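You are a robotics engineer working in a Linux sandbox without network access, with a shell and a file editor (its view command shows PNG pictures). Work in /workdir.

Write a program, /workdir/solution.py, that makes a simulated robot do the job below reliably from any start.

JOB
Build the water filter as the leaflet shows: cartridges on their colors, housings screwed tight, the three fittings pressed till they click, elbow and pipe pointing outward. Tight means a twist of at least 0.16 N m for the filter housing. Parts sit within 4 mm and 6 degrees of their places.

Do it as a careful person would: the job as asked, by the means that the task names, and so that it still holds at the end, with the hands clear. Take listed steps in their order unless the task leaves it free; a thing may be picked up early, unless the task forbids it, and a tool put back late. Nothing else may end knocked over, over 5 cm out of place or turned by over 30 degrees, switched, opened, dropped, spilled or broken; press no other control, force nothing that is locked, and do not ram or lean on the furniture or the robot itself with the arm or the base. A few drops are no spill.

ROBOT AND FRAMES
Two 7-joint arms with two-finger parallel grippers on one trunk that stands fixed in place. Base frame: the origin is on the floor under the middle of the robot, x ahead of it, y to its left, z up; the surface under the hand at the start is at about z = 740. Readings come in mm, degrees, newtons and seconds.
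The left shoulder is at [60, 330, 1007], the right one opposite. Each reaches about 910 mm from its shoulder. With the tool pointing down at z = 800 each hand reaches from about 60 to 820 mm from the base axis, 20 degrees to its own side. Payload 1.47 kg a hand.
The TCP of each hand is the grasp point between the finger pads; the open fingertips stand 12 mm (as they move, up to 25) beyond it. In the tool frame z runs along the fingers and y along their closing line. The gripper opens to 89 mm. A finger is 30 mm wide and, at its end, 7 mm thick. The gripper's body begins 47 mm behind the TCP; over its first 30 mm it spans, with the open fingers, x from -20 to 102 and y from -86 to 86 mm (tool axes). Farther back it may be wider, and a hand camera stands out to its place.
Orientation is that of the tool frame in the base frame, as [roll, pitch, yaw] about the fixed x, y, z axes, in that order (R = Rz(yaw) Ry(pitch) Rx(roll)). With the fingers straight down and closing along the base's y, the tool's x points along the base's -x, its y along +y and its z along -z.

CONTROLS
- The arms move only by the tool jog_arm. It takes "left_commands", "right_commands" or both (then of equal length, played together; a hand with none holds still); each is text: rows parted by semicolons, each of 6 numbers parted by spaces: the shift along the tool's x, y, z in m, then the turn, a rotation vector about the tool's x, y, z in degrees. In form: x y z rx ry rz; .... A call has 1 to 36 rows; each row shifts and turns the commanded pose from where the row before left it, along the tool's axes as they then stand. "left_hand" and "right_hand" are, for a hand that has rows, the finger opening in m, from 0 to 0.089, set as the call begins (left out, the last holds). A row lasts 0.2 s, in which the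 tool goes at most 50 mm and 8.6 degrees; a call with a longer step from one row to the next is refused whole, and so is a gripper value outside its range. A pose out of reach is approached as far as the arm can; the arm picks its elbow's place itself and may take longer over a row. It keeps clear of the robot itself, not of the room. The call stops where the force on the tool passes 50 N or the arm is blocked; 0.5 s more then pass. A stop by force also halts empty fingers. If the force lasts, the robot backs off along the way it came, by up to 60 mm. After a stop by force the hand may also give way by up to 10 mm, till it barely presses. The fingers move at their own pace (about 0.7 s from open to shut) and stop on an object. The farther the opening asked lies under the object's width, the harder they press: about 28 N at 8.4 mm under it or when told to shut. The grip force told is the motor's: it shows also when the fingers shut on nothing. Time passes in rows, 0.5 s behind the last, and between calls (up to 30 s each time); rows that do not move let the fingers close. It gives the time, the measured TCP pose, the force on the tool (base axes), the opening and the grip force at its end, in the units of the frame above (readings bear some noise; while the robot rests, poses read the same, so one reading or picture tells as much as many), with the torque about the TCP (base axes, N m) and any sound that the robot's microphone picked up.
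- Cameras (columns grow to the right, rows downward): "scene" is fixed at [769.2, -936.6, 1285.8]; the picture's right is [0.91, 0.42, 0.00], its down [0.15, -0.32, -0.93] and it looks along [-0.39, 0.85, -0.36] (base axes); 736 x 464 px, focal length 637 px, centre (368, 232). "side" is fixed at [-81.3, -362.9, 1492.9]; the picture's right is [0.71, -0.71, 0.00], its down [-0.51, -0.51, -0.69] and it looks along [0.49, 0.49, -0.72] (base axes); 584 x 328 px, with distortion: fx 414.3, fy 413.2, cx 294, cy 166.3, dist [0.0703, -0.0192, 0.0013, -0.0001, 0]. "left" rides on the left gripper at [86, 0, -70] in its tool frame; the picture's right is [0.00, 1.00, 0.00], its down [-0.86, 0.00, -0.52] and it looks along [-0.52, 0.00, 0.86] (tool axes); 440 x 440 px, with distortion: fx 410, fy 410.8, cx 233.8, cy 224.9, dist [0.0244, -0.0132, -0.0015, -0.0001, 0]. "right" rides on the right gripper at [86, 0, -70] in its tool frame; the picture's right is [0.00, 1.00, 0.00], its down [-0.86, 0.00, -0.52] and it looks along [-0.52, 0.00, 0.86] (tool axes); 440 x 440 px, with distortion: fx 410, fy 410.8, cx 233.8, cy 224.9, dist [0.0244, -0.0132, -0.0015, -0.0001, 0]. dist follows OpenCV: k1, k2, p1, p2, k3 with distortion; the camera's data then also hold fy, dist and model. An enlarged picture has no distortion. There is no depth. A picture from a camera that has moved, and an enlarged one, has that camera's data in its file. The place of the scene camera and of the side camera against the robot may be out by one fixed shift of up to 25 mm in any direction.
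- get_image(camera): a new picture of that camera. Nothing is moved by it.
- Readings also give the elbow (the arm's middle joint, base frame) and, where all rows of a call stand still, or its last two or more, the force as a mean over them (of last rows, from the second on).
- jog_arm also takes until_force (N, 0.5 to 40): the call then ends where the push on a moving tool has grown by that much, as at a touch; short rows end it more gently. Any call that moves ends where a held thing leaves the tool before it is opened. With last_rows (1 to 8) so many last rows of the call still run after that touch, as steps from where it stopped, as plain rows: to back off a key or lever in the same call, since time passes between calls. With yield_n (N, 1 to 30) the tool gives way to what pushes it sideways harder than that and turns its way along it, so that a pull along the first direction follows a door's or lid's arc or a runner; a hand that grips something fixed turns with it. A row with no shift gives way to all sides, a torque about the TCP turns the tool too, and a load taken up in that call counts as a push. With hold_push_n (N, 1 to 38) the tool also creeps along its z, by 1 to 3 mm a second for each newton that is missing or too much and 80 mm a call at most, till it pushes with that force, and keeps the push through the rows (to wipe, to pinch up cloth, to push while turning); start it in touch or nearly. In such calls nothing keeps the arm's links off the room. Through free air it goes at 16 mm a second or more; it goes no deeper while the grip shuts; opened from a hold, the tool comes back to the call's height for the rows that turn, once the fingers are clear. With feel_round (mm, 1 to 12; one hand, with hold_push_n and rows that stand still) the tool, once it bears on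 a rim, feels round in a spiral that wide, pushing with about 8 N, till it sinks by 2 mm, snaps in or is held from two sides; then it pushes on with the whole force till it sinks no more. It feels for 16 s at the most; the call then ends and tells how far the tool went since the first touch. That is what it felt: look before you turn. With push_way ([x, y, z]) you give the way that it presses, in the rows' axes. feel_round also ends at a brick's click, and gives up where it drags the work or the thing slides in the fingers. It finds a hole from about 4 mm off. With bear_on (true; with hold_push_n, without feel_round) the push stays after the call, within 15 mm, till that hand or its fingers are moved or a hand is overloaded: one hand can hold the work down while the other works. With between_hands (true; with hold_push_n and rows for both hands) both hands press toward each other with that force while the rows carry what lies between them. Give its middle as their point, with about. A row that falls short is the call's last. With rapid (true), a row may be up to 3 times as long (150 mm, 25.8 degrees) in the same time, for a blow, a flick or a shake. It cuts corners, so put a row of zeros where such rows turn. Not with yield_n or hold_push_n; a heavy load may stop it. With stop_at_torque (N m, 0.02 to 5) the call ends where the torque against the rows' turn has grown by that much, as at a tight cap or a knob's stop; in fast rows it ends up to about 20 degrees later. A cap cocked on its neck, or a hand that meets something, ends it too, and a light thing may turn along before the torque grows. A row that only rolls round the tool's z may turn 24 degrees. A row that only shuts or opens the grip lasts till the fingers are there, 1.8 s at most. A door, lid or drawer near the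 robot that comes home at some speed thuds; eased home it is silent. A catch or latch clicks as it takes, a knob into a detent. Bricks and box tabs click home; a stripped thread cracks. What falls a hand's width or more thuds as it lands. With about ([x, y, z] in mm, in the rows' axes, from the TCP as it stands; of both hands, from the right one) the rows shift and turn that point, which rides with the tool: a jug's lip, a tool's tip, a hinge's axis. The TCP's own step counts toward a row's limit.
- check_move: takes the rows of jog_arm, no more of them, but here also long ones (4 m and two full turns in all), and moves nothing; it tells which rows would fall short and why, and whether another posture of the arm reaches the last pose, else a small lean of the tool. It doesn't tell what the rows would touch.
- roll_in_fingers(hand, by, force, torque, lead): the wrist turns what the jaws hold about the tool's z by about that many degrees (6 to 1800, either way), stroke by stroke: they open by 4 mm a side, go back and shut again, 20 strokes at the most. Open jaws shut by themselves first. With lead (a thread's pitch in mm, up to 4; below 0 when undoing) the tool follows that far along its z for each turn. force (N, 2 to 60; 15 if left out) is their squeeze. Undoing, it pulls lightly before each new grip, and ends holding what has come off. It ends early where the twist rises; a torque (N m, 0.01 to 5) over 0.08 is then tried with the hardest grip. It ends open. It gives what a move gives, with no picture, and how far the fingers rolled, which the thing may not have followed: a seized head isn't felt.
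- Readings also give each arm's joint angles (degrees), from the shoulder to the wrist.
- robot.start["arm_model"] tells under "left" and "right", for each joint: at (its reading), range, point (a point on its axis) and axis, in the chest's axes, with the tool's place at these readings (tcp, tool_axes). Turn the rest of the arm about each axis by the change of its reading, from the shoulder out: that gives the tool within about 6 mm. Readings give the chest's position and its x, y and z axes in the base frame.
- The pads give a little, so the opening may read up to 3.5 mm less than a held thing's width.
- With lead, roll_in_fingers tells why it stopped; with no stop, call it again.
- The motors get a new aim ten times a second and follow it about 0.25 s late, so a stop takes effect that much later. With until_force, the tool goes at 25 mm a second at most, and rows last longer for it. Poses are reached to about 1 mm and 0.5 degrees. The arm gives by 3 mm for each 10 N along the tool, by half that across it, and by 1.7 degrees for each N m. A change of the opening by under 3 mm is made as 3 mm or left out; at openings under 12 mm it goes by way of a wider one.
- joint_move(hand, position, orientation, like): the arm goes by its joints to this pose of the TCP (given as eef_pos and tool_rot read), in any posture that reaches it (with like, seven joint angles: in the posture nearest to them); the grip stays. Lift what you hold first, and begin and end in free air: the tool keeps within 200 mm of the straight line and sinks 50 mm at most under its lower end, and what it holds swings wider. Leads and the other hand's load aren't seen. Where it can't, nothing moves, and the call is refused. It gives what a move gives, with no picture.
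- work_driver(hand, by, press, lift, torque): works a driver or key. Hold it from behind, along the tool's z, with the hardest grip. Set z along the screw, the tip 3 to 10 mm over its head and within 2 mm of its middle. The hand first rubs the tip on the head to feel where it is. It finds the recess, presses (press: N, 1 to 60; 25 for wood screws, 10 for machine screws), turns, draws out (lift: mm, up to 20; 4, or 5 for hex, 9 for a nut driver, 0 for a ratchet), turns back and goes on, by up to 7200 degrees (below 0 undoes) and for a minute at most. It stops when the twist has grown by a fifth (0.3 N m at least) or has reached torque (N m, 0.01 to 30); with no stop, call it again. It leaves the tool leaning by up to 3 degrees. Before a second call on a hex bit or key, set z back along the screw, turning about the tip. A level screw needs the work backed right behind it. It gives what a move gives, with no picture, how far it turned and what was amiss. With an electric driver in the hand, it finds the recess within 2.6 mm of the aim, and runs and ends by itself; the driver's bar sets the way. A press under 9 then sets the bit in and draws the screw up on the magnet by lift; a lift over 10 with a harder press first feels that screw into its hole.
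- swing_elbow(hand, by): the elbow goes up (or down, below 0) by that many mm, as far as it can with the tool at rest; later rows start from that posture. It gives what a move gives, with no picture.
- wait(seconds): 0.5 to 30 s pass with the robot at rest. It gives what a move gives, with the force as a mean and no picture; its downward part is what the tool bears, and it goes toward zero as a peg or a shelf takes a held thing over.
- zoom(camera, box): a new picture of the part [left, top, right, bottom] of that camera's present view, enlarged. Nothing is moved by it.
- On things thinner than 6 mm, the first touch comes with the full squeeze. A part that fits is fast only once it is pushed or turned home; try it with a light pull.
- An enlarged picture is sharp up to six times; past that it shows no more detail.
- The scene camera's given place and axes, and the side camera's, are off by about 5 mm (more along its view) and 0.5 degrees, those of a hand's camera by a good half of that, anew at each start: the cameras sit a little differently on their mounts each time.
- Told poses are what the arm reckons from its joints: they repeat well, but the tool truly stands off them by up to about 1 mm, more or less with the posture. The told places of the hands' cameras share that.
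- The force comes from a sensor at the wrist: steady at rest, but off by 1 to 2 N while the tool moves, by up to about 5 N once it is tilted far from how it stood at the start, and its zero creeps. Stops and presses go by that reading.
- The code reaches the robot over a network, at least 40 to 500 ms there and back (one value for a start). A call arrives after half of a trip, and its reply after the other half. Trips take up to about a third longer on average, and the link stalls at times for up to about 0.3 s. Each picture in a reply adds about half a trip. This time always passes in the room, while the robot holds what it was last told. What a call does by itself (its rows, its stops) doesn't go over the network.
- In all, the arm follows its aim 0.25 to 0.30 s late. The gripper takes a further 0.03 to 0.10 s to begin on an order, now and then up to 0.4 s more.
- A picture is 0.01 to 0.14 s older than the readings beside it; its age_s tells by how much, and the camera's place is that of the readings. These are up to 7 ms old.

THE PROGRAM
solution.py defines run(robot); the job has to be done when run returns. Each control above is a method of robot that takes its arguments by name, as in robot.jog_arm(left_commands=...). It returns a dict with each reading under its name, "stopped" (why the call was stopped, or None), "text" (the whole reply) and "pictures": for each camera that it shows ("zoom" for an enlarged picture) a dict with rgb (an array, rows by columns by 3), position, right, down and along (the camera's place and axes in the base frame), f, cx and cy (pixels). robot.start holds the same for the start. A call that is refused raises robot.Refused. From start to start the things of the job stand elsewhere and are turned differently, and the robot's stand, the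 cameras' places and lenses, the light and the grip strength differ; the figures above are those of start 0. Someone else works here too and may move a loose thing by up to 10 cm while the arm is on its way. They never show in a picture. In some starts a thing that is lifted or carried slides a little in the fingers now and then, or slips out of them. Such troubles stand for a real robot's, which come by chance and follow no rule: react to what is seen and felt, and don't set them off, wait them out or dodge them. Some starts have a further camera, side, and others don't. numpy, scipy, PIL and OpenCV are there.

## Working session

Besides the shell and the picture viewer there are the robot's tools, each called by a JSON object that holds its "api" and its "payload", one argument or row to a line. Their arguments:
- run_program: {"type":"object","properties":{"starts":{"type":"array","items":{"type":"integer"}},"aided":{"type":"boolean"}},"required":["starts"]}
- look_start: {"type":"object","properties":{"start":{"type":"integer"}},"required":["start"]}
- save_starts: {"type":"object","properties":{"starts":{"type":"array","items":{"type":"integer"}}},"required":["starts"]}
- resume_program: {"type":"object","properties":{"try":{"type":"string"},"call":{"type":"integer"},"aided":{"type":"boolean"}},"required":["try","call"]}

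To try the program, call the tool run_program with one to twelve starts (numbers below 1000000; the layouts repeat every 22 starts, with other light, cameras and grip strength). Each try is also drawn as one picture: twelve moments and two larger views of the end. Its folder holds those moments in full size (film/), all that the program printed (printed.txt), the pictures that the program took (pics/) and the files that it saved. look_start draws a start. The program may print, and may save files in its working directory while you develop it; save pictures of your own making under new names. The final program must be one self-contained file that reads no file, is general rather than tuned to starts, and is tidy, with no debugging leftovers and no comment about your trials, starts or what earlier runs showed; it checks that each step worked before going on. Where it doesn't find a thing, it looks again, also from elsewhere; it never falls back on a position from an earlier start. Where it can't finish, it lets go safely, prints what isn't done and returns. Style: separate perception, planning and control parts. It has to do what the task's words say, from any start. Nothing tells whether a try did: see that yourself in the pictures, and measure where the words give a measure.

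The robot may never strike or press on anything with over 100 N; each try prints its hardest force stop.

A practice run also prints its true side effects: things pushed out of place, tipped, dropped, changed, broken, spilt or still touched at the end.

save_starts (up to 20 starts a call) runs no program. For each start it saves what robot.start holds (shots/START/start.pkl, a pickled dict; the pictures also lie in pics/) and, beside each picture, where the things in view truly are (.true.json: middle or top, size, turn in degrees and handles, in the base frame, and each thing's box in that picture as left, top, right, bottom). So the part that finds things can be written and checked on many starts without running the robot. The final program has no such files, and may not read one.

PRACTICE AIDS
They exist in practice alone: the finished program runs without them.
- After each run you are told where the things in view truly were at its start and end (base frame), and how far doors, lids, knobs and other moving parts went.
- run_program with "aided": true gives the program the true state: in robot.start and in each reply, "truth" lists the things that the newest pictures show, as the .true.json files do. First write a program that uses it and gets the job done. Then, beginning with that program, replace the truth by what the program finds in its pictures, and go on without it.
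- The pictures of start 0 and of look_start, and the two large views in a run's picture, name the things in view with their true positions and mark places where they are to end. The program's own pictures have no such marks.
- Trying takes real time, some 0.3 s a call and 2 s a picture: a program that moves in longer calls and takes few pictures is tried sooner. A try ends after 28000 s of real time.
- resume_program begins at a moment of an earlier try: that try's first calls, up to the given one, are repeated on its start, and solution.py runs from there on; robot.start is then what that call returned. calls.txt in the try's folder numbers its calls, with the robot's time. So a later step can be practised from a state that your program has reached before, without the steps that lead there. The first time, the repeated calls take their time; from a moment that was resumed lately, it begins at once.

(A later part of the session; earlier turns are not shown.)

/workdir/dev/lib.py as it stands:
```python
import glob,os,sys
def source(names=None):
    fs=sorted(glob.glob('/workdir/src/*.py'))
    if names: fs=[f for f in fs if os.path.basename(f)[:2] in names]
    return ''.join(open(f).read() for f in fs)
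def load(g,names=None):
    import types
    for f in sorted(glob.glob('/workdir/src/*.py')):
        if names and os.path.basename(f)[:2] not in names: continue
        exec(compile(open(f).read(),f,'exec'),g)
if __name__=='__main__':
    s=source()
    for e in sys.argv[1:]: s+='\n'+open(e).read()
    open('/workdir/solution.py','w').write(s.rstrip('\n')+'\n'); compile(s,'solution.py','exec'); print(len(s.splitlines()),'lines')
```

{"api": "run_program", "payload": {
  "starts": [232,233,234,235,236,237],
  "aided": true
}}

```text
start 232: the program ran to its end; ended at 1263 s after 603 calls; force stops 0; side effects: none; picture: runs/031_start232/film.png
truly, at the start (base frame, mm): water filter base middle [434.0, 11.0, 774.0], turned -88.0 degrees; riser tube middle [544.0, -229.0, 786.0], turned -90.0 degrees; white sediment cartridge middle [415.0, 287.0, 792.0], turned -33.0 degrees; riser tube middle [474.0, -229.0, 786.0], turned -90.0 degrees; black carbon cartridge middle [563.0, 36.0, 792.0], turned 148.0 degrees; riser tube middle [404.0, -230.0, 786.0], turned -90.0 degrees; orange mineral cartridge middle [302.0, -13.0, 792.0], turned -35.0 degrees; filter housing middle [312.0, 335.0, 780.0], turned 43.0 degrees; filter housing middle [299.0, 88.0, 780.0], turned -45.0 degrees; filter housing middle [319.0, -211.0, 780.0], turned 136.0 degrees; inlet elbow middle [574.0, 138.0, 762.0], turned -132.0 degrees; red flow knob middle [301.0, -82.0, 764.0], turned -172.0 degrees; outlet pipe middle [499.0, -362.0, 761.0], turned -90.0 degrees; green kit board middle [433.0, -25.0, 757.0], turned -90.0 degrees; water filter leaflet middle [757.0, -168.0, 873.0], turned -93.0 degrees
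truly, at the end (base frame, mm): water filter base middle [432.0, 11.0, 774.0], turned -88.0 degrees; riser tube middle [462.0, -75.0, 802.0], turned -52.0 degrees; white sediment cartridge middle [456.0, 100.0, 824.0], turned -65.0 degrees; riser tube middle [456.0, 101.0, 802.0], turned -126.0 degrees; black carbon cartridge middle [459.0, 13.0, 824.0], turned 131.0 degrees; riser tube middle [459.0, 13.0, 802.0], turned -109.0 degrees; orange mineral cartridge middle [461.0, -75.0, 824.0], turned -74.0 degrees; filter housing middle [461.0, -76.0, 839.0], turned 143.0 degrees; filter housing middle [456.0, 100.0, 839.0], turned -63.0 degrees; filter housing middle [458.0, 12.0, 839.0], turned 101.0 degrees; inlet elbow middle [382.0, 136.0, 801.0], turned -90.0 degrees; red flow knob middle [386.0, 10.0, 796.0], turned -171.0 degrees; outlet pipe middle [391.0, -130.0, 850.0], turned -87.0 degrees
The water filter is built.
risL0 risL0 risR0 whiR0 blaR0 oraR0 houL52 SCR 1069/0.25 houL70 miss6 SCR 1070/0.27 houL52 miss8 SCR 1073/0.29 knoL15 PRE snap elb>LL90 elb~L38 ALI ALI PRE snap pip~R45 ref ALI PRE snap | real 2144 cpu 161

start 233: the program ran to its end; ended at 1307 s after 580 calls; force stops 0; side effects: none; picture: runs/031_start233/film.png
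truly, at the start (base frame, mm): water filter base middle [582.0, -64.0, 774.0], turned 164.0 degrees; riser tube middle [686.0, -200.0, 786.0], turned -91.0 degrees; white sediment cartridge middle [806.0, 325.0, 759.0], turned -90.0 degrees; riser tube middle [616.0, -199.0, 786.0], turned -91.0 degrees; black carbon cartridge middle [429.0, 102.0, 792.0], turned 52.0 degrees; riser tube middle [546.0, -198.0, 786.0], turned -91.0 degrees; orange mineral cartridge middle [517.0, 100.0, 792.0], turned 13.0 degrees; filter housing middle [567.0, 394.0, 780.0], turned 89.0 degrees; filter housing middle [449.0, 339.0, 780.0], turned -143.0 degrees; filter housing middle [555.0, -358.0, 780.0], turned 29.0 degrees; inlet elbow middle [611.0, 193.0, 762.0], turned 63.0 degrees; red flow knob middle [470.0, -334.0, 764.0], turned 117.0 degrees; outlet pipe middle [485.0, -261.0, 761.0], turned -126.0 degrees; green kit board middle [578.0, 7.0, 757.0], turned -91.0 degrees
truly, at the end (base frame, mm): water filter base middle [582.0, -65.0, 774.0], turned 164.0 degrees; riser tube middle [659.0, -113.0, 802.0], turned -81.0 degrees; white sediment cartridge middle [659.0, -114.0, 824.0], turned -52.0 degrees; riser tube middle [490.0, -65.0, 802.0], turned -90.0 degrees; black carbon cartridge middle [574.0, -89.0, 824.0], turned 7.0 degrees; riser tube middle [575.0, -89.0, 802.0], turned -74.0 degrees; orange mineral cartridge middle [489.0, -66.0, 824.0], turned -15.0 degrees; filter housing middle [490.0, -66.0, 839.0], turned 10.0 degrees; filter housing middle [575.0, -90.0, 839.0], turned 54.0 degrees; filter housing middle [659.0, -114.0, 839.0], turned -140.0 degrees; inlet elbow middle [716.0, -54.0, 801.0], turned 164.0 degrees; red flow knob middle [595.0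, -19.0, 796.0], turned -155.0 degrees; outlet pipe middle [460.0, 19.0, 850.0], turned 164.0 degrees
The water filter is built.
LOC-whi risR0 risR0 risR0 whiL52 ref blaL0 oraL0 houR45 SCR 1069/0.25 houL45 SCR 1069/0.24 houL60 SCR 1071/0.26 knoR15 PRE snap elb>SL70 elbL30 PRE snap pip~R70 ref miss11 ALI PRE snap | real 2177 cpu 158

start 234: the program ran to its end; ended at 1183 s after 587 calls; force stops 0; side effects: none; picture: runs/031_start234/film.png
truly, at the start (base frame, mm): water filter base middle [498.0, 75.0, 774.0], turned 112.0 degrees; riser tube middle [578.0, -155.0, 786.0], turned -90.0 degrees; white sediment cartridge middle [685.0, 383.0, 759.0], turned 88.0 degrees; riser tube middle [508.0, -155.0, 786.0], turned -90.0 degrees; black carbon cartridge middle [374.0, 433.0, 792.0], turned -179.0 degrees; riser tube middle [438.0, -155.0, 786.0], turned -90.0 degrees; orange mineral cartridge middle [379.0, 285.0, 792.0], turned 76.0 degrees; filter housing middle [491.0, 298.0, 780.0], turned 76.0 degrees; filter housing middle [498.0, 460.0, 780.0], turned 139.0 degrees; filter housing middle [345.0, -294.0, 780.0], turned -164.0 degrees; inlet elbow middle [315.0, 85.0, 762.0], turned -105.0 degrees; red flow knob middle [333.0, -96.0, 764.0], turned -61.0 degrees; outlet pipe middle [455.0, -251.0, 761.0], turned -18.0 degrees; green kit board middle [468.0, 50.0, 757.0], turned -90.0 degrees; water filter leaflet middle [813.0, 63.0, 873.0], turned -107.0 degrees
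truly, at the end (base frame, mm): water filter base middle [497.0, 75.0, 774.0], turned 112.0 degrees; riser tube middle [440.0, 147.0, 802.0], turned 14.0 degrees; white sediment cartridge middle [506.0, -16.0, 824.0], turned -125.0 degrees; riser tube middle [507.0, -16.0, 802.0], turned -52.0 degrees; black carbon cartridge middle [474.0, 65.0, 824.0], turned 167.0 degrees; riser tube middle [474.0, 65.0, 802.0], turned -52.0 degrees; orange mineral cartridge middle [441.0, 147.0, 824.0], turned 52.0 degrees; filter housing middle [507.0, -16.0, 839.0], turned 118.0 degrees; filter housing middle [440.0, 147.0, 839.0], turned -41.0 degrees; filter housing middle [473.0, 65.0, 839.0], turned 107.0 degrees; inlet elbow middle [589.0, -24.0, 801.0], turned 112.0 degrees; red flow knob middle [541.0, 93.0, 796.0], turned -26.0 degrees; outlet pipe middle [488.0, 223.0, 850.0], turned 112.0 degrees
The water filter is built.
risL0 risL0 miss14 risL0 whiL52 blaL0 oraL0 houL60 SCR 1074/0.26 houL52 SCR 1071/0.25 houL70 SCR 1068/0.26 knoL15 PRE snap elb~R60 ALI ALI PRE snap pip>LR70 pip~L60 ALI PRE snap | real 2051 cpu 158

start 235: the program ran to its end; ended at 1352 s after 681 calls; force stops 0; side effects: none; picture: runs/031_start235/film.png
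truly, at the start (base frame, mm): water filter base middle [604.0, 47.0, 774.0], turned 172.0 degrees; riser tube middle [695.0, -200.0, 786.0], turned -90.0 degrees; white sediment cartridge middle [647.0, -101.0, 792.0], turned -116.0 degrees; riser tube middle [625.0, -200.0, 786.0], turned -90.0 degrees; black carbon cartridge middle [710.0, 397.0, 792.0], turned 70.0 degrees; riser tube middle [555.0, -200.0, 786.0], turned -90.0 degrees; orange mineral cartridge middle [741.0, 262.0, 792.0], turned -106.0 degrees; filter housing middle [676.0, 187.0, 780.0], turned 89.0 degrees; filter housing middle [582.0, 314.0, 780.0], turned -63.0 degrees; filter housing middle [543.0, -364.0, 780.0], turned 84.0 degrees; inlet elbow middle [422.0, 244.0, 757.0], turned -56.0 degrees; red flow knob middle [404.0, -31.0, 752.0], turned 51.0 degrees; outlet pipe middle [410.0, -298.0, 757.0], turned -64.0 degrees; green kit board middle [585.0, 5.0, 757.0], turned -90.0 degrees
truly, at the end (base frame, mm): water filter base middle [604.0, 48.0, 774.0], turned 172.0 degrees; riser tube middle [688.0, 10.0, 802.0], turned -87.0 degrees; white sediment cartridge middle [688.0, 11.0, 824.0], turned -122.0 degrees; riser tube middle [601.0, 22.0, 802.0], turned -87.0 degrees; black carbon cartridge middle [601.0, 22.0, 824.0], turned 55.0 degrees; riser tube middle [513.0, 35.0, 802.0], turned -48.0 degrees; orange mineral cartridge middle [513.0, 35.0, 824.0], turned -92.0 degrees; filter housing middle [687.0, 10.0, 839.0], turned 2.0 degrees; filter housing middle [600.0, 22.0, 839.0], turned -1.0 degrees; filter housing middle [513.0, 35.0, 839.0], turned 118.0 degrees; inlet elbow middle [736.0, 77.0, 801.0], turned 172.0 degrees; red flow knob middle [610.0, 95.0, 796.0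], turned -76.0 degrees; outlet pipe middle [471.0, 114.0, 850.0], turned 172.0 degrees
Setback: no hand gets at the elbow to turn it.
The water filter is built.
LOC-elb LOC-pip risR15 risR0 risR0 whiR15 blaL0 slid37 oraL0 houL90 ref SCR 1069/0.24 houL60 SCR 1072/0.28 houR52 SCR 1087/0.27 knoL15 PRE snap elb>LL90 elb~L38 ref ref ref ref ref ref ref ref ref ref ALI <<498:no hand gets at the elbow to turn it>> elb~L15 miss9 ALI ALI ALI ALI PRE snap pip~R70 slid9 ALI PRE snap | real 2267 cpu 185

start 236: the program ran to its end; ended at 1347 s after 620 calls; force stops 0; side effects: none; picture: runs/031_start236/film.png
truly, at the start (base frame, mm): water filter base middle [502.0, 90.0, 774.0], turned -91.0 degrees; riser tube middle [639.0, -118.0, 786.0], turned -91.0 degrees; white sediment cartridge middle [559.0, 345.0, 792.0], turned 21.0 degrees; riser tube middle [569.0, -116.0, 786.0], turned -91.0 degrees; black carbon cartridge middle [380.0, 156.0, 792.0], turned 99.0 degrees; riser tube middle [499.0, -115.0, 786.0], turned -91.0 degrees; orange mineral cartridge middle [447.0, 486.0, 792.0], turned 17.0 degrees; filter housing middle [628.0, 450.0, 780.0], turned -118.0 degrees; filter housing middle [654.0, 257.0, 780.0], turned -138.0 degrees; filter housing middle [667.0, 84.0, 780.0], turned -173.0 degrees; inlet elbow middle [668.0, 350.0, 762.0], turned -136.0 degrees; red flow knob middle [526.0, -155.0, 764.0], turned 11.0 degrees; outlet pipe middle [437.0, -294.0, 761.0], turned 161.0 degrees; green kit board middle [532.0, 89.0, 757.0], turned -91.0 degrees
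truly, at the end (base frame, mm): water filter base middle [502.0, 90.0, 774.0], turned -91.0 degrees; riser tube middle [527.0, 1.0, 802.0], turned -88.0 degrees; white sediment cartridge middle [530.0, 178.0, 824.0], turned -12.0 degrees; riser tube middle [528.0, 89.0, 802.0], turned -43.0 degrees; black carbon cartridge middle [529.0, 89.0, 824.0], turned 124.0 degrees; riser tube middle [530.0, 177.0, 802.0], turned -31.0 degrees; orange mineral cartridge middle [526.0, 1.0, 824.0], turned -89.0 degrees; filter housing middle [526.0, 1.0, 839.0], turned 126.0 degrees; filter housing middle [530.0, 177.0, 839.0], turned 25.0 degrees; filter housing middle [528.0, 89.0, 839.0], turned 113.0 degrees; inlet elbow middle [458.0, 217.0, 801.0], turned -92.0 degrees; red flow knob middle [455.0, 90.0, 796.0], turned 40.0 degrees; outlet pipe middle [452.0, -50.0, 850.0], turned -92.0 degrees
The water filter is built.
risL0 risL0 risR0 whiL0 blaL0 oraL0 houL52 SCR 1068/0.25 houL60 miss6 SCR 1071/0.25 houL52 miss7 SCR 1074/0.28 knoL15 miss12 PRE snap elb~L38 miss11 ALI ALI PRE snap pip~R70 miss9 ALI PRE snap | real 2257 cpu 150

start 237: the program ran to its end; ended at 1223 s after 587 calls; force stops 0; side effects: none; picture: runs/031_start237/film.png
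truly, at the start (base frame, mm): water filter base middle [431.0, 156.0, 774.0], turned 177.0 degrees; riser tube middle [495.0, -50.0, 786.0], turned -90.0 degrees; white sediment cartridge middle [259.0, 467.0, 792.0], turned 21.0 degrees; riser tube middle [425.0, -50.0, 786.0], turned -90.0 degrees; black carbon cartridge middle [412.0, 384.0, 792.0], turned 90.0 degrees; riser tube middle [355.0, -50.0, 786.0], turned -90.0 degrees; orange mineral cartridge middle [238.0, 90.0, 792.0], turned -65.0 degrees; filter housing middle [244.0, 381.0, 780.0], turned -129.0 degrees; filter housing middle [437.0, 570.0, 780.0], turned -10.0 degrees; filter housing middle [430.0, -165.0, 780.0], turned -173.0 degrees; inlet elbow middle [341.0, 301.0, 762.0], turned 0.0 degrees; red flow knob middle [525.0, -191.0, 764.0], turned 133.0 degrees; outlet pipe middle [285.0, -210.0, 761.0], turned 57.0 degrees; green kit board middle [385.0, 155.0, 757.0], turned -90.0 degrees; water filter leaflet middle [722.0, 195.0, 873.0], turned -98.0 degrees
truly, at the end (base frame, mm): water filter base middle [431.0, 156.0, 774.0], turned 177.0 degrees; riser tube middle [518.0, 126.0, 802.0], turned -55.0 degrees; white sediment cartridge middle [518.0, 125.0, 824.0], turned 13.0 degrees; riser tube middle [430.0, 130.0, 802.0], turned -56.0 degrees; black carbon cartridge middle [430.0, 131.0, 824.0], turned 22.0 degrees; riser tube middle [342.0, 135.0, 802.0], turned -49.0 degrees; orange mineral cartridge middle [342.0, 136.0, 824.0], turned -57.0 degrees; filter housing middle [429.0, 130.0, 839.0], turned -8.0 degrees; filter housing middle [341.0, 135.0, 839.0], turned 124.0 degrees; filter housing middle [517.0, 125.0, 839.0], turned -176.0 degrees; inlet elbow middle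 [559.0, 196.0, 801.0], turned 177.0 degrees; red flow knob middle [433.0, 203.0, 796.0], turned 167.0 degrees; outlet pipe middle [293.0, 211.0, 850.0], turned 176.0 degrees
The water filter is built.
risL0 risL0 risL0 whiL0 blaL0 oraL0 houL60 SCR 1072/0.26 houL38 SCR 1069/0.26 houL52 miss4 SCR 1072/0.27 knoL15 PRE snap elb>LL90 elb~L70 ALI ALI PRE snap pip~L70 miss10 ALI PRE snap | real 2099 cpu 152
```

```bash
cd /workdir && cat dev/lg.sh; grep -n "" runs/031_start235/log.txt | awk -F'[][|]' '$2>=465 && $2<=520' | cut -c1-230 | head -90
```

```text
#!/bin/bash
# usage: lg.sh run_dir from_call to_call
grep '^\[' runs/$1/log.txt | awk -F'[][|]' -v a=$2 -v b=$3 '$2>=a && $2<=b' | sed -e "s/'stopped': //; s/stopped in row//; s/ (left hand)//; s/ (right hand)//; s/'until_force'/uf/; s/'left_hand'/L/; s/'right_hand'/R/; s/00000000[0-9]*//; s/99999999[0-9]*//; s/  */ /g; s/\[ /[/g" | cut -c1-${4:-230}
389:[465|985]    REFUSED joint_move was refused: it found no way there; nothing moved
390:[466|986]    REFUSED joint_move was refused: it found no way there; nothing moved
391:[467|988]    REFUSED joint_move was refused: it found no way there; nothing moved
392:[468|990]    REFUSED joint_move was refused: it found no way there; nothing moved
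393:[469|991]    REFUSED joint_move was refused: it found no way there; nothing moved
394:[470|992]    REFUSED joint_move was refused: it found no way there; nothing moved
395:[471|994]    REFUSED joint_move was refused: it found no way there; nothing moved
396:[472|996]    . jog_ {} [469.8 257.5 886.9] F [-2.1 -1.8 -1.6] M [0.18, -0.38, 0.22] o 48.0 {}
397:[474|998]    . jog_ {'left_hand': 0.061} [470.5 257.8 816.4] F [-2.  -1.7 -1.6] M [0.17, -0.38, 0.22] o 60.8 {}
398:[476|1000]   track elbow 0.72 [535.5 256.5 761.4] d[-0.4 -0.9 -0. ] r[ 0.  -0.  -0.4] true[536.0, 257.0, 762.0] tilt90 yaw-90.0
399:[476|1000]   detect elbow 0.71 (array([535.4, 256.4, 761.4]), [-0.21, -0.98, 0.0]) 1s
400:[477|1002]    . jog_ {} [477.8 257.6 811.2] F [-2.1 -1.5 -1.6] M [0.15, -0.38, 0.19] o 60.8 {}
401:[479|1007]    . jog_ {'until_force': 5} [517.6 257.3 780.1] F [-2.3 -1.7 -1.5] M [0.17, -0.39, 0.21] o 60.8 {}
402:[480|1009]    . jog_ {'left_hand': 0.0} [518.  257.1 780.2] F [-2.1 -1.5 -1.6] M [0.15, -0.38, 0.18] o 46.8 {}
403:[481|1010]    . jog_ {} [517.9 257.2 825.3] F [-2.2 -1.8 -1.6] M [0.18, -0.37, 0.22] o 46.8 {}
404:[481|1010] PLACE left tilt38 w47 h35 play7.0 c0.1 at[709.1  92.9 820. ] z[0.1, -0.61, -0.79] q[ 7 46  7 83 45 46 80]
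405:[482|1012]    REFUSED joint_move was refused: it found no way there; nothing moved
406:[482|1012]    REFUSED joint_move was refused: it found no way there; nothing moved
407:[487|1021]    . jog_ {'until_force': 4} [709.2  93.4 861.1] F [ 2.2  0.9 -2. ] M [-0.26, 0.24, -0.2] o 46.8 {}
408:[489|1022]   held elbow 0.80 [712.6  74.9 842.8] in tool d[ 0.6 -0.   0.7] r[0.4 0.6 0.2] true[713.0, 75.0, 843.0] tilt0 yaw21.0
409:[489|1022]   track base 0.66 [602.6  48.7 774.5] d[-0.2  0.  -0. ] r[-0.   0.   0.1] true[603.0, 48.0, 774.0] tilt0 yaw172.0
410:[489|1022] _LOWER 
411:[490|1024]    . jog_ {} [709.   93.5 856.8] F [ 2.1  1.4 -2.1] M [-0.33, 0.22, -0.2] o 46.8 {}
412:[492|1026]    . jog_ {'until_force': 3.5} [708.9  93.6 846.9] F [ 2.1  0.9 -2.1] M [-0.27, 0.21, -0.19] o 46.8 {}
413:[493|1034]    . jog_ {'until_force': 3.5} [708.8  93.3 819.7] F [ 1.8  0.9 -1. ] M [-0.26, 0.2, -0.19] o 46.8 {'stopped': "stopped in row 31 (left hand): TOUCH on the row's line, as far along as the tool got"}
414:[494|1035]   lowered True missing -0.3
415:[495|1036]    . jog_ {'left_hand': 0.061} [708.7  94.1 819.7] F [ 2.1  1.  -2.1] M [-0.3, 0.21, -0.2] o 60.8 {}
416:[496|1038]    . jog_ {} [702.1 131.  866.5] F [ 2.4  1.  -2.5] M [-0.33, 0.24, -0.23] o 60.8 {}
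417:[498|1039]   mounted elbow 0.72 [711.9  74.7 801.4] d[-0.4 -0.1 -0.6] r[ 0.1  0.4 -3.1] head-161.9 true[713.0, 75.0, 802.0] tilt0 yaw21.0
418:[498|1039] ADVANCE elbow
419:[498|1039] ALIGN elbow
420:[498|1039] SETBACK no hand gets at the elbow to turn it
421:[498|1039] ADVANCE elbow
422:[498|1039] CARRY elbow ~ cost 2.3
423:[498|1039] APPROACH left tilt15 w47 h33 play7.0 c0.6 at[711.3  81.1 817.8] z[0.01, -0.26, -0.97] q[ 16  52   2  67  15  58 103]
424:[501|1051]   track elbow 0.73 [712.1  73.7 801. ] d[ 0.2 -1.  -0.3] r[-0.1 -0.3  4.1] true[713.0, 75.0, 802.0] tilt0 yaw21.0
425:[501|1051]   detect elbow 0.73 (array([712.2,  73.7, 801. ]), [0.0, -0.0, 1.0]) 2s
426:[502|1054]    . jog_ {} [709.2  92.7 865.1] F [ 1.2  0.1 -1.1] M [-0.04, 0.17, -0.04] o 60.8 {}
427:[504|1059]    . jog_ {'until_force': 5} [711.2  80.4 817.9] F [ 1.3  0.1 -0.9] M [-0.03, 0.19, -0.04] o 60.8 {}
428:[505|1060]    . jog_ {'left_hand': 0.0} [711.2  80.4 817.9] F [ 1.4  0.  -0.7] M [-0.02, 0.19, -0.04] o 46.4 {}
429:[506|1062]    . jog_ {} [711.   80.6 862.2] F [ 1.1  0.1 -1.7] M [-0.05, 0.16, -0.04] o 46.4 {}
430:[506|1062] PLACE left tilt15 w47 h33 play7.0 c0.6 at[711.2  81.1 818.4] z[0.03, -0.26, -0.97] q[ 16  50   2  69  15  55 106]
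431:[509|1066]    . jog_ {'until_force': 4} [711.4  81.4 859.7] F [ 1.3 -0.1 -1.1] M [0.0, 0.19, -0.04] o 46.4 {}
432:[511|1068]   held elbow 0.80 [712.3  74.5 843. ] in tool d[-0.4 -0.1 -0.1] r[0.2 0.1 0.6] true[713.0, 76.0, 844.0] tilt0 yaw20.0
433:[511|1068]   track base 0.66 [602.7  48.5 774.5] d[ 0.2 -0.2 -0. ] r[-0.   0.   0.1] true[603.0, 48.0, 774.0] tilt0 yaw172.0
434:[511|1068] _LOWER 
435:[512|1070]    . jog_ {} [711.1  81.5 854.4] F [ 1.2  0.1 -1. ] M [-0.03, 0.17, -0.04] o 46.4 {}
436:[514|1072]    . jog_ {'until_force': 3.5} [711.   81.6 846. ] F [ 1.3  0.1 -1.2] M [-0.03, 0.19, -0.04] o 46.4 {}
437:[515|1077]    . jog_ {'until_force': 3.5} [711.4  81.2 827.2] F [ 1.7 -0.6 -0.7] M [-0.08, 0.16, -0.05] o 46.4 {'stopped': "stopped in row 21 (left hand): TOUCH on the row's line, as far along as the tool got"}
438:[516|1079]   lowered False missing 8.9
439:[517|1080]    . jog_ {} [711.3  83.1 859.8] F [ 1.4  0.  -1.1] M [-0.01, 0.2, -0.05] o 46.4 {}
440:[519|1081]   held elbow 0.80 [712.2  76.1 843. ] in tool d[ 0.  -0.1  0.1] r[ 0.1  0.  -0.1] true[713.0, 77.0, 844.0] tilt0 yaw21.0
441:[519|1081]   track base 0.65 [602.3  48.6 774.5] d[-0.4  0.   0. ] r[-0.   0.   0.1] true[603.0, 48.0, 774.0] tilt0 yaw172.0
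442:[519|1081] _LOWER 
443:[520|1083]    . jog_ {} [711.1  82.  854.6] F [ 1.5 -0.1 -1. ] M [-0.01, 0.21, -0.05] o 46.4 {}
```

{"api": "run_program", "payload": {
  "starts": [238,239,240,241,242,243],
  "aided": true
}}

```text
start 238: the program ran to its end; ended at 1080 s after 605 calls; force stops 0; side effects: none; picture: runs/032_start238/film.png
truly, at the start (base frame, mm): water filter base middle [605.0, 149.0, 774.0], turned -70.0 degrees; riser tube middle [644.0, -109.0, 786.0], turned -89.0 degrees; white sediment cartridge middle [749.0, 431.0, 759.0], turned -96.0 degrees; riser tube middle [574.0, -111.0, 786.0], turned -89.0 degrees; black carbon cartridge middle [389.0, 151.0, 792.0], turned 149.0 degrees; riser tube middle [504.0, -112.0, 786.0], turned -89.0 degrees; orange mineral cartridge middle [368.0, 85.0, 792.0], turned 78.0 degrees; filter housing middle [617.0, 491.0, 780.0], turned 70.0 degrees; filter housing middle [418.0, 474.0, 780.0], turned 40.0 degrees; filter housing middle [567.0, -297.0, 780.0], turned -170.0 degrees; inlet elbow middle [378.0, 350.0, 762.0], turned -121.0 degrees; red flow knob middle [431.0, -237.0, 764.0], turned -173.0 degrees; outlet pipe middle [370.0, 34.0, 754.0], turned 22.0 degrees; green kit board middle [530.0, 94.0, 757.0], turned -89.0 degrees
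truly, at the end (base frame, mm): water filter base middle [605.0, 149.0, 774.0], turned -69.0 degrees; riser tube middle [599.0, 241.0, 802.0], turned -36.0 degrees; white sediment cartridge middle [599.0, 241.0, 824.0], turned 20.0 degrees; riser tube middle [629.0, 159.0, 802.0], turned -42.0 degrees; black carbon cartridge middle [628.0, 159.0, 824.0], turned -149.0 degrees; riser tube middle [660.0, 77.0, 802.0], turned -81.0 degrees; orange mineral cartridge middle [660.0, 78.0, 824.0], turned 146.0 degrees; filter housing middle [598.0, 241.0, 839.0], turned -28.0 degrees; filter housing middle [629.0, 158.0, 839.0], turned 136.0 degrees; filter housing middle [660.0, 76.0, 839.0], turned 164.0 degrees; inlet elbow middle [516.0, 251.0, 801.0], turned -69.0 degrees; red flow knob middle [561.0, 133.0, 796.0], turned -172.0 degrees; outlet pipe middle [610.0, 1.0, 850.0], turned -70.0 degrees
Setback: the elbow slipped out of the fingers.
The water filter is built.
LOC-whi LOC-pip risL15 risL0 risL0 miss15 whiL60 blaL0 oraL0 houL70 SCR 1084/0.26 houL52 miss8 slid4 SCR 1073/0.26 houL52 ref SCR 1072/0.25 knoL15 miss10 PRE snap elb~L70 ref <<475:the elbow slipped out of the fingers>> LOC-elb elbR45 PRE snap pip~R52 ref ALI PRE snap | real 1961 cpu 177

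start 239: the program ran to its end; ended at 1139 s after 584 calls; force stops 0; side effects: none; picture: runs/032_start239/film.png
truly, at the start (base frame, mm): water filter base middle [426.0, 11.0, 774.0], turned -100.0 degrees; riser tube middle [535.0, -195.0, 786.0], turned -92.0 degrees; white sediment cartridge middle [567.0, -82.0, 792.0], turned 169.0 degrees; riser tube middle [465.0, -193.0, 786.0], turned -92.0 degrees; black carbon cartridge middle [448.0, 217.0, 792.0], turned -44.0 degrees; riser tube middle [395.0, -192.0, 786.0], turned -92.0 degrees; orange mineral cartridge middle [561.0, 20.0, 792.0], turned -97.0 degrees; filter housing middle [553.0, 324.0, 780.0], turned -125.0 degrees; filter housing middle [330.0, 244.0, 780.0], turned 169.0 degrees; filter housing middle [538.0, -338.0, 780.0], turned -150.0 degrees; inlet elbow middle [530.0, 403.0, 762.0], turned 43.0 degrees; red flow knob middle [278.0, -83.0, 764.0], turned -52.0 degrees; outlet pipe middle [275.0, -207.0, 754.0], turned 45.0 degrees; green kit board middle [431.0, 13.0, 757.0], turned -92.0 degrees; water filter leaflet middle [768.0, 4.0, 873.0], turned -93.0 degrees
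truly, at the end (base frame, mm): water filter base middle [426.0, 11.0, 774.0], turned -100.0 degrees; riser tube middle [437.0, -81.0, 802.0], turned -146.0 degrees; white sediment cartridge middle [466.0, 93.0, 824.0], turned 142.0 degrees; riser tube middle [467.0, 93.0, 802.0], turned -85.0 degrees; black carbon cartridge middle [452.0, 5.0, 824.0], turned -86.0 degrees; riser tube middle [452.0, 6.0, 802.0], turned -89.0 degrees; orange mineral cartridge middle [437.0, -81.0, 824.0], turned -101.0 degrees; filter housing middle [452.0, 6.0, 839.0], turned 106.0 degrees; filter housing middle [467.0, 93.0, 839.0], turned 12.0 degrees; filter housing middle [437.0, -80.0, 839.0], turned -112.0 degrees; inlet elbow middle [401.0, 143.0, 801.0], turned -100.0 degrees; red flow knob middle [380.0, 18.0, 796.0], turned 24.0 degrees; outlet pipe middle [357.0, -120.0, 850.0], turned -99.0 degrees
The water filter is built.
LOC-pip risL0 miss13 risL0 risL0 whiL0 blaL0 oraL0 houL52 miss7 SCR 1073/0.25 houL52 miss6 SCR 1067/0.25 houR60 SCR 1071/0.24 knoR15 PRE snap elb~L45 miss11 ALI PRE snap pip~R52 ALI PRE snap | real 2035 cpu 148

start 240: the program ran to its end; ended at 1155 s after 579 calls; force stops 0; side effects: none; picture: runs/032_start240/film.png
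truly, at the start (base frame, mm): water filter base middle [408.0, 168.0, 774.0], turned -91.0 degrees; riser tube middle [544.0, -40.0, 786.0], turned -91.0 degrees; white sediment cartridge middle [287.0, 249.0, 792.0], turned -1.0 degrees; riser tube middle [474.0, -38.0, 786.0], turned -91.0 degrees; black carbon cartridge middle [327.0, 354.0, 792.0], turned -119.0 degrees; riser tube middle [404.0, -37.0, 786.0], turned -91.0 degrees; orange mineral cartridge middle [486.0, 557.0, 792.0], turned 43.0 degrees; filter housing middle [459.0, 401.0, 780.0], turned 175.0 degrees; filter housing middle [381.0, 497.0, 780.0], turned 32.0 degrees; filter housing middle [421.0, -113.0, 780.0], turned 165.0 degrees; inlet elbow middle [301.0, 165.0, 762.0], turned -90.0 degrees; red flow knob middle [527.0, 143.0, 764.0], turned 106.0 degrees; outlet pipe middle [534.0, -7.0, 761.0], turned -148.0 degrees; green kit board middle [438.0, 167.0, 757.0], turned -91.0 degrees; water filter leaflet middle [767.0, 92.0, 873.0], turned -102.0 degrees
truly, at the end (base frame, mm): water filter base middle [409.0, 168.0, 774.0], turned -92.0 degrees; riser tube middle [433.0, 79.0, 802.0], turned -120.0 degrees; white sediment cartridge middle [437.0, 256.0, 824.0], turned 33.0 degrees; riser tube middle [435.0, 167.0, 802.0], turned -98.0 degrees; black carbon cartridge middle [436.0, 167.0, 824.0], turned -135.0 degrees; riser tube middle [438.0, 255.0, 802.0], turned -87.0 degrees; orange mineral cartridge middle [433.0, 79.0, 824.0], turned 36.0 degrees; filter housing middle [437.0, 255.0, 839.0], turned 24.0 degrees; filter housing middle [432.0, 79.0, 839.0], turned -172.0 degrees; filter housing middle [435.0, 167.0, 839.0], turned -84.0 degrees; inlet elbow middle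 [365.0, 296.0, 801.0], turned -92.0 degrees; red flow knob middle [362.0, 169.0, 796.0], turned -37.0 degrees; outlet pipe middle [358.0, 29.0, 850.0], turned -92.0 degrees
The water filter is built.
risL0 risL0 risL0 whiL0 blaL0 oraL0 houL60 SCR 1070/0.26 houL60 SCR 1073/0.28 houL52 SCR 1070/0.25 knoL15 PRE snap elb~R70 ref ALI ALI ALI PRE snap pip~L70 ALI PRE snap | real 2080 cpu 157

start 241: the program ran to its end; ended at 1209 s after 616 calls; force stops 0; side effects: none; picture: runs/032_start241/film.png
truly, at the start (base frame, mm): water filter base middle [328.0, -12.0, 774.0], turned -90.0 degrees; riser tube middle [491.0, -184.0, 786.0], turned -89.0 degrees; white sediment cartridge middle [329.0, 205.0, 792.0], turned -38.0 degrees; riser tube middle [421.0, -185.0, 786.0], turned -89.0 degrees; black carbon cartridge middle [538.0, 124.0, 792.0], turned -107.0 degrees; riser tube middle [351.0, -185.0, 786.0], turned -89.0 degrees; orange mineral cartridge middle [217.0, 204.0, 792.0], turned 78.0 degrees; filter housing middle [494.0, 266.0, 780.0], turned -169.0 degrees; filter housing middle [456.0, 423.0, 780.0], turned -107.0 degrees; filter housing middle [470.0, -55.0, 780.0], turned -106.0 degrees; inlet elbow middle [308.0, 385.0, 762.0], turned -7.0 degrees; red flow knob middle [383.0, -231.0, 764.0], turned -63.0 degrees; outlet pipe middle [303.0, -252.0, 761.0], turned -112.0 degrees; green kit board middle [379.0, 20.0, 757.0], turned -89.0 degrees; water filter leaflet middle [725.0, 64.0, 873.0], turned -104.0 degrees
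truly, at the end (base frame, mm): water filter base middle [328.0, -13.0, 774.0], turned -90.0 degrees; riser tube middle [355.0, -100.0, 802.0], turned -137.0 degrees; white sediment cartridge middle [354.0, 76.0, 824.0], turned -39.0 degrees; riser tube middle [354.0, -12.0, 802.0], turned -130.0 degrees; black carbon cartridge middle [353.0, -13.0, 824.0], turned -149.0 degrees; riser tube middle [354.0, 75.0, 802.0], turned -108.0 degrees; orange mineral cartridge middle [355.0, -100.0, 824.0], turned -15.0 degrees; filter housing middle [354.0, -12.0, 839.0], turned 116.0 degrees; filter housing middle [354.0, -100.0, 839.0], turned 101.0 degrees; filter housing middle [354.0, 76.0, 839.0], turned -23.0 degrees; inlet elbow middle [281.0, 114.0, 801.0], turned -90.0 degrees; red flow knob middle [281.0, -13.0, 796.0], turned -91.0 degrees; outlet pipe middle [281.0, -153.0, 850.0], turned -90.0 degrees
The water filter is built.
risL0 risL0 risL0 whiL0 blaL0 miss10 oraL15 hou>LL90 slid3 houL60 SCR 1072/0.30 houL60 SCR 1069/0.24 houL52 SCR 1069/0.24 knoL15 miss10 PRE snap elb~R38 miss11 ALI ALI PRE snap pip~L60 ref ALI PRE snap | real 2160 cpu 183

start 242: the program ran to its end; ended at 1083 s after 590 calls; force stops 0; side effects: none; picture: runs/032_start242/film.png
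truly, at the start (base frame, mm): water filter base middle [402.0, 130.0, 774.0], turned -90.0 degrees; riser tube middle [540.0, -76.0, 786.0], turned -90.0 degrees; white sediment cartridge middle [534.0, 192.0, 792.0], turned -167.0 degrees; riser tube middle [470.0, -76.0, 786.0], turned -90.0 degrees; black carbon cartridge middle [579.0, 126.0, 792.0], turned -176.0 degrees; riser tube middle [400.0, -75.0, 786.0], turned -90.0 degrees; orange mineral cartridge middle [508.0, 71.0, 792.0], turned -15.0 degrees; filter housing middle [553.0, 500.0, 780.0], turned -16.0 degrees; filter housing middle [388.0, 539.0, 780.0], turned -17.0 degrees; filter housing middle [306.0, -171.0, 780.0], turned -173.0 degrees; inlet elbow middle [476.0, 349.0, 762.0], turned 100.0 degrees; red flow knob middle [276.0, 58.0, 764.0], turned -122.0 degrees; outlet pipe middle [597.0, 30.0, 760.0], turned 148.0 degrees; green kit board middle [432.0, 130.0, 757.0], turned -90.0 degrees; water filter leaflet middle [750.0, 61.0, 873.0], turned -88.0 degrees
truly, at the end (base frame, mm): water filter base middle [402.0, 129.0, 774.0], turned -90.0 degrees; riser tube middle [428.0, 41.0, 802.0], turned -46.0 degrees; white sediment cartridge middle [428.0, 217.0, 824.0], turned 172.0 degrees; riser tube middle [428.0, 130.0, 802.0], turned -41.0 degrees; black carbon cartridge middle [429.0, 130.0, 824.0], turned 150.0 degrees; riser tube middle [428.0, 218.0, 802.0], turned -79.0 degrees; orange mineral cartridge middle [428.0, 41.0, 824.0], turned -45.0 degrees; filter housing middle [428.0, 217.0, 839.0], turned -35.0 degrees; filter housing middle [428.0, 41.0, 839.0], turned 115.0 degrees; filter housing middle [428.0, 129.0, 839.0], turned 144.0 degrees; inlet elbow middle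 [355.0, 256.0, 801.0], turned -90.0 degrees; red flow knob middle [355.0, 130.0, 796.0], turned -123.0 degrees; outlet pipe middle [355.0, -11.0, 850.0], turned -90.0 degrees
The water filter is built.
LOC-pip risL0 risL0 risL0 whiL0 blaL0 oraL0 houL60 SCR 1071/0.24 houL52 SCR 1069/0.24 houL52 SCR 1070/0.24 knoL15 PRE snap elb~L52 miss8 ALI ALI PRE snap pip>LR90 pip~R45 ALI PRE snap | real 1912 cpu 164

start 243: the program ran to its end; ended at 1317 s after 599 calls; force stops 0; side effects: none; picture: runs/032_start243/film.png
truly, at the start (base frame, mm): water filter base middle [376.0, 70.0, 774.0], turned 62.0 degrees; riser tube middle [536.0, -140.0, 786.0], turned -91.0 degrees; white sediment cartridge middle [590.0, 376.0, 792.0], turned -160.0 degrees; riser tube middle [467.0, -138.0, 786.0], turned -91.0 degrees; black carbon cartridge middle [548.0, 174.0, 792.0], turned 95.0 degrees; riser tube middle [397.0, -137.0, 786.0], turned -91.0 degrees; orange mineral cartridge middle [584.0, 435.0, 792.0], turned -178.0 degrees; filter housing middle [392.0, 323.0, 780.0], turned 74.0 degrees; filter housing middle [375.0, 459.0, 780.0], turned 163.0 degrees; filter housing middle [549.0, -291.0, 780.0], turned -170.0 degrees; inlet elbow middle [561.0, 260.0, 762.0], turned -150.0 degrees; red flow knob middle [536.0, -60.0, 764.0], turned 83.0 degrees; outlet pipe middle [484.0, -208.0, 761.0], turned 121.0 degrees; green kit board middle [431.0, 67.0, 757.0], turned -91.0 degrees; water filter leaflet middle [775.0, 45.0, 873.0], turned -84.0 degrees
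truly, at the end (base frame, mm): water filter base middle [376.0, 71.0, 774.0], turned 62.0 degrees; riser tube middle [395.0, 160.0, 802.0], turned -138.0 degrees; white sediment cartridge middle [311.0, 5.0, 824.0], turned -161.0 degrees; riser tube middle [353.0, 83.0, 802.0], turned -138.0 degrees; black carbon cartridge middle [353.0, 82.0, 824.0], turned 60.0 degrees; riser tube middle [312.0, 5.0, 802.0], turned -114.0 degrees; orange mineral cartridge middle [396.0, 161.0, 824.0], turned 180.0 degrees; filter housing middle [311.0, 5.0, 839.0], turned 78.0 degrees; filter housing middle [353.0, 83.0, 839.0], turned 58.0 degrees; filter housing middle [394.0, 160.0, 839.0], turned -33.0 degrees; inlet elbow middle [357.0, -63.0, 801.0], turned 61.0 degrees; red flow knob middle [417.0, 48.0, 796.0], turned 125.0 degrees; outlet pipe middle [483.0, 172.0, 850.0], turned 62.0 degrees
The water filter is built.
risL0 risL0 risL0 whiL0 blaL0 oraL0 houL60 SCR 1094/0.26 hou>SL70 ref houL0 SCR 1068/0.24 houL60 ref SCR 1069/0.25 knoL15 miss10 PRE snap elb~L38 miss10 ALI PRE snap pip~R52 ALI ALI PRE snap | real 2172 cpu 152
```

```bash
cd /workdir && python3 dev/lib.py && cp solution.py /tmp/solution_final1.py && rm -rf /tmp/src_v9 && cp -r src /tmp/src_v9 && grep -nE "open\(|pickle|truth|debug|start [0-9]|TODO|trial" solution.py; awk 'length>120' solution.py | wc -l; python3 - <<'E'
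import ast,re
s=open('/workdir/solution.py').read(); t=ast.parse(s)
names=[n.name for n in ast.walk(t) if isinstance(n,(ast.FunctionDef,ast.ClassDef))]
names+=[x.id for n in t.body if isinstance(n,ast.Assign) for y in n.targets for x in ast.walk(y) if isinstance(x,ast.Name)]
names+=[a.asname or a.name for n in t.body if isinstance(n,(ast.Import,ast.ImportFrom)) for a in n.names]
print('unused:',[n for n in set(names) if len(re.findall(r'\b'+n+r'\b',s))<2])
E
```

```text
2678 lines
0
unused: []
```

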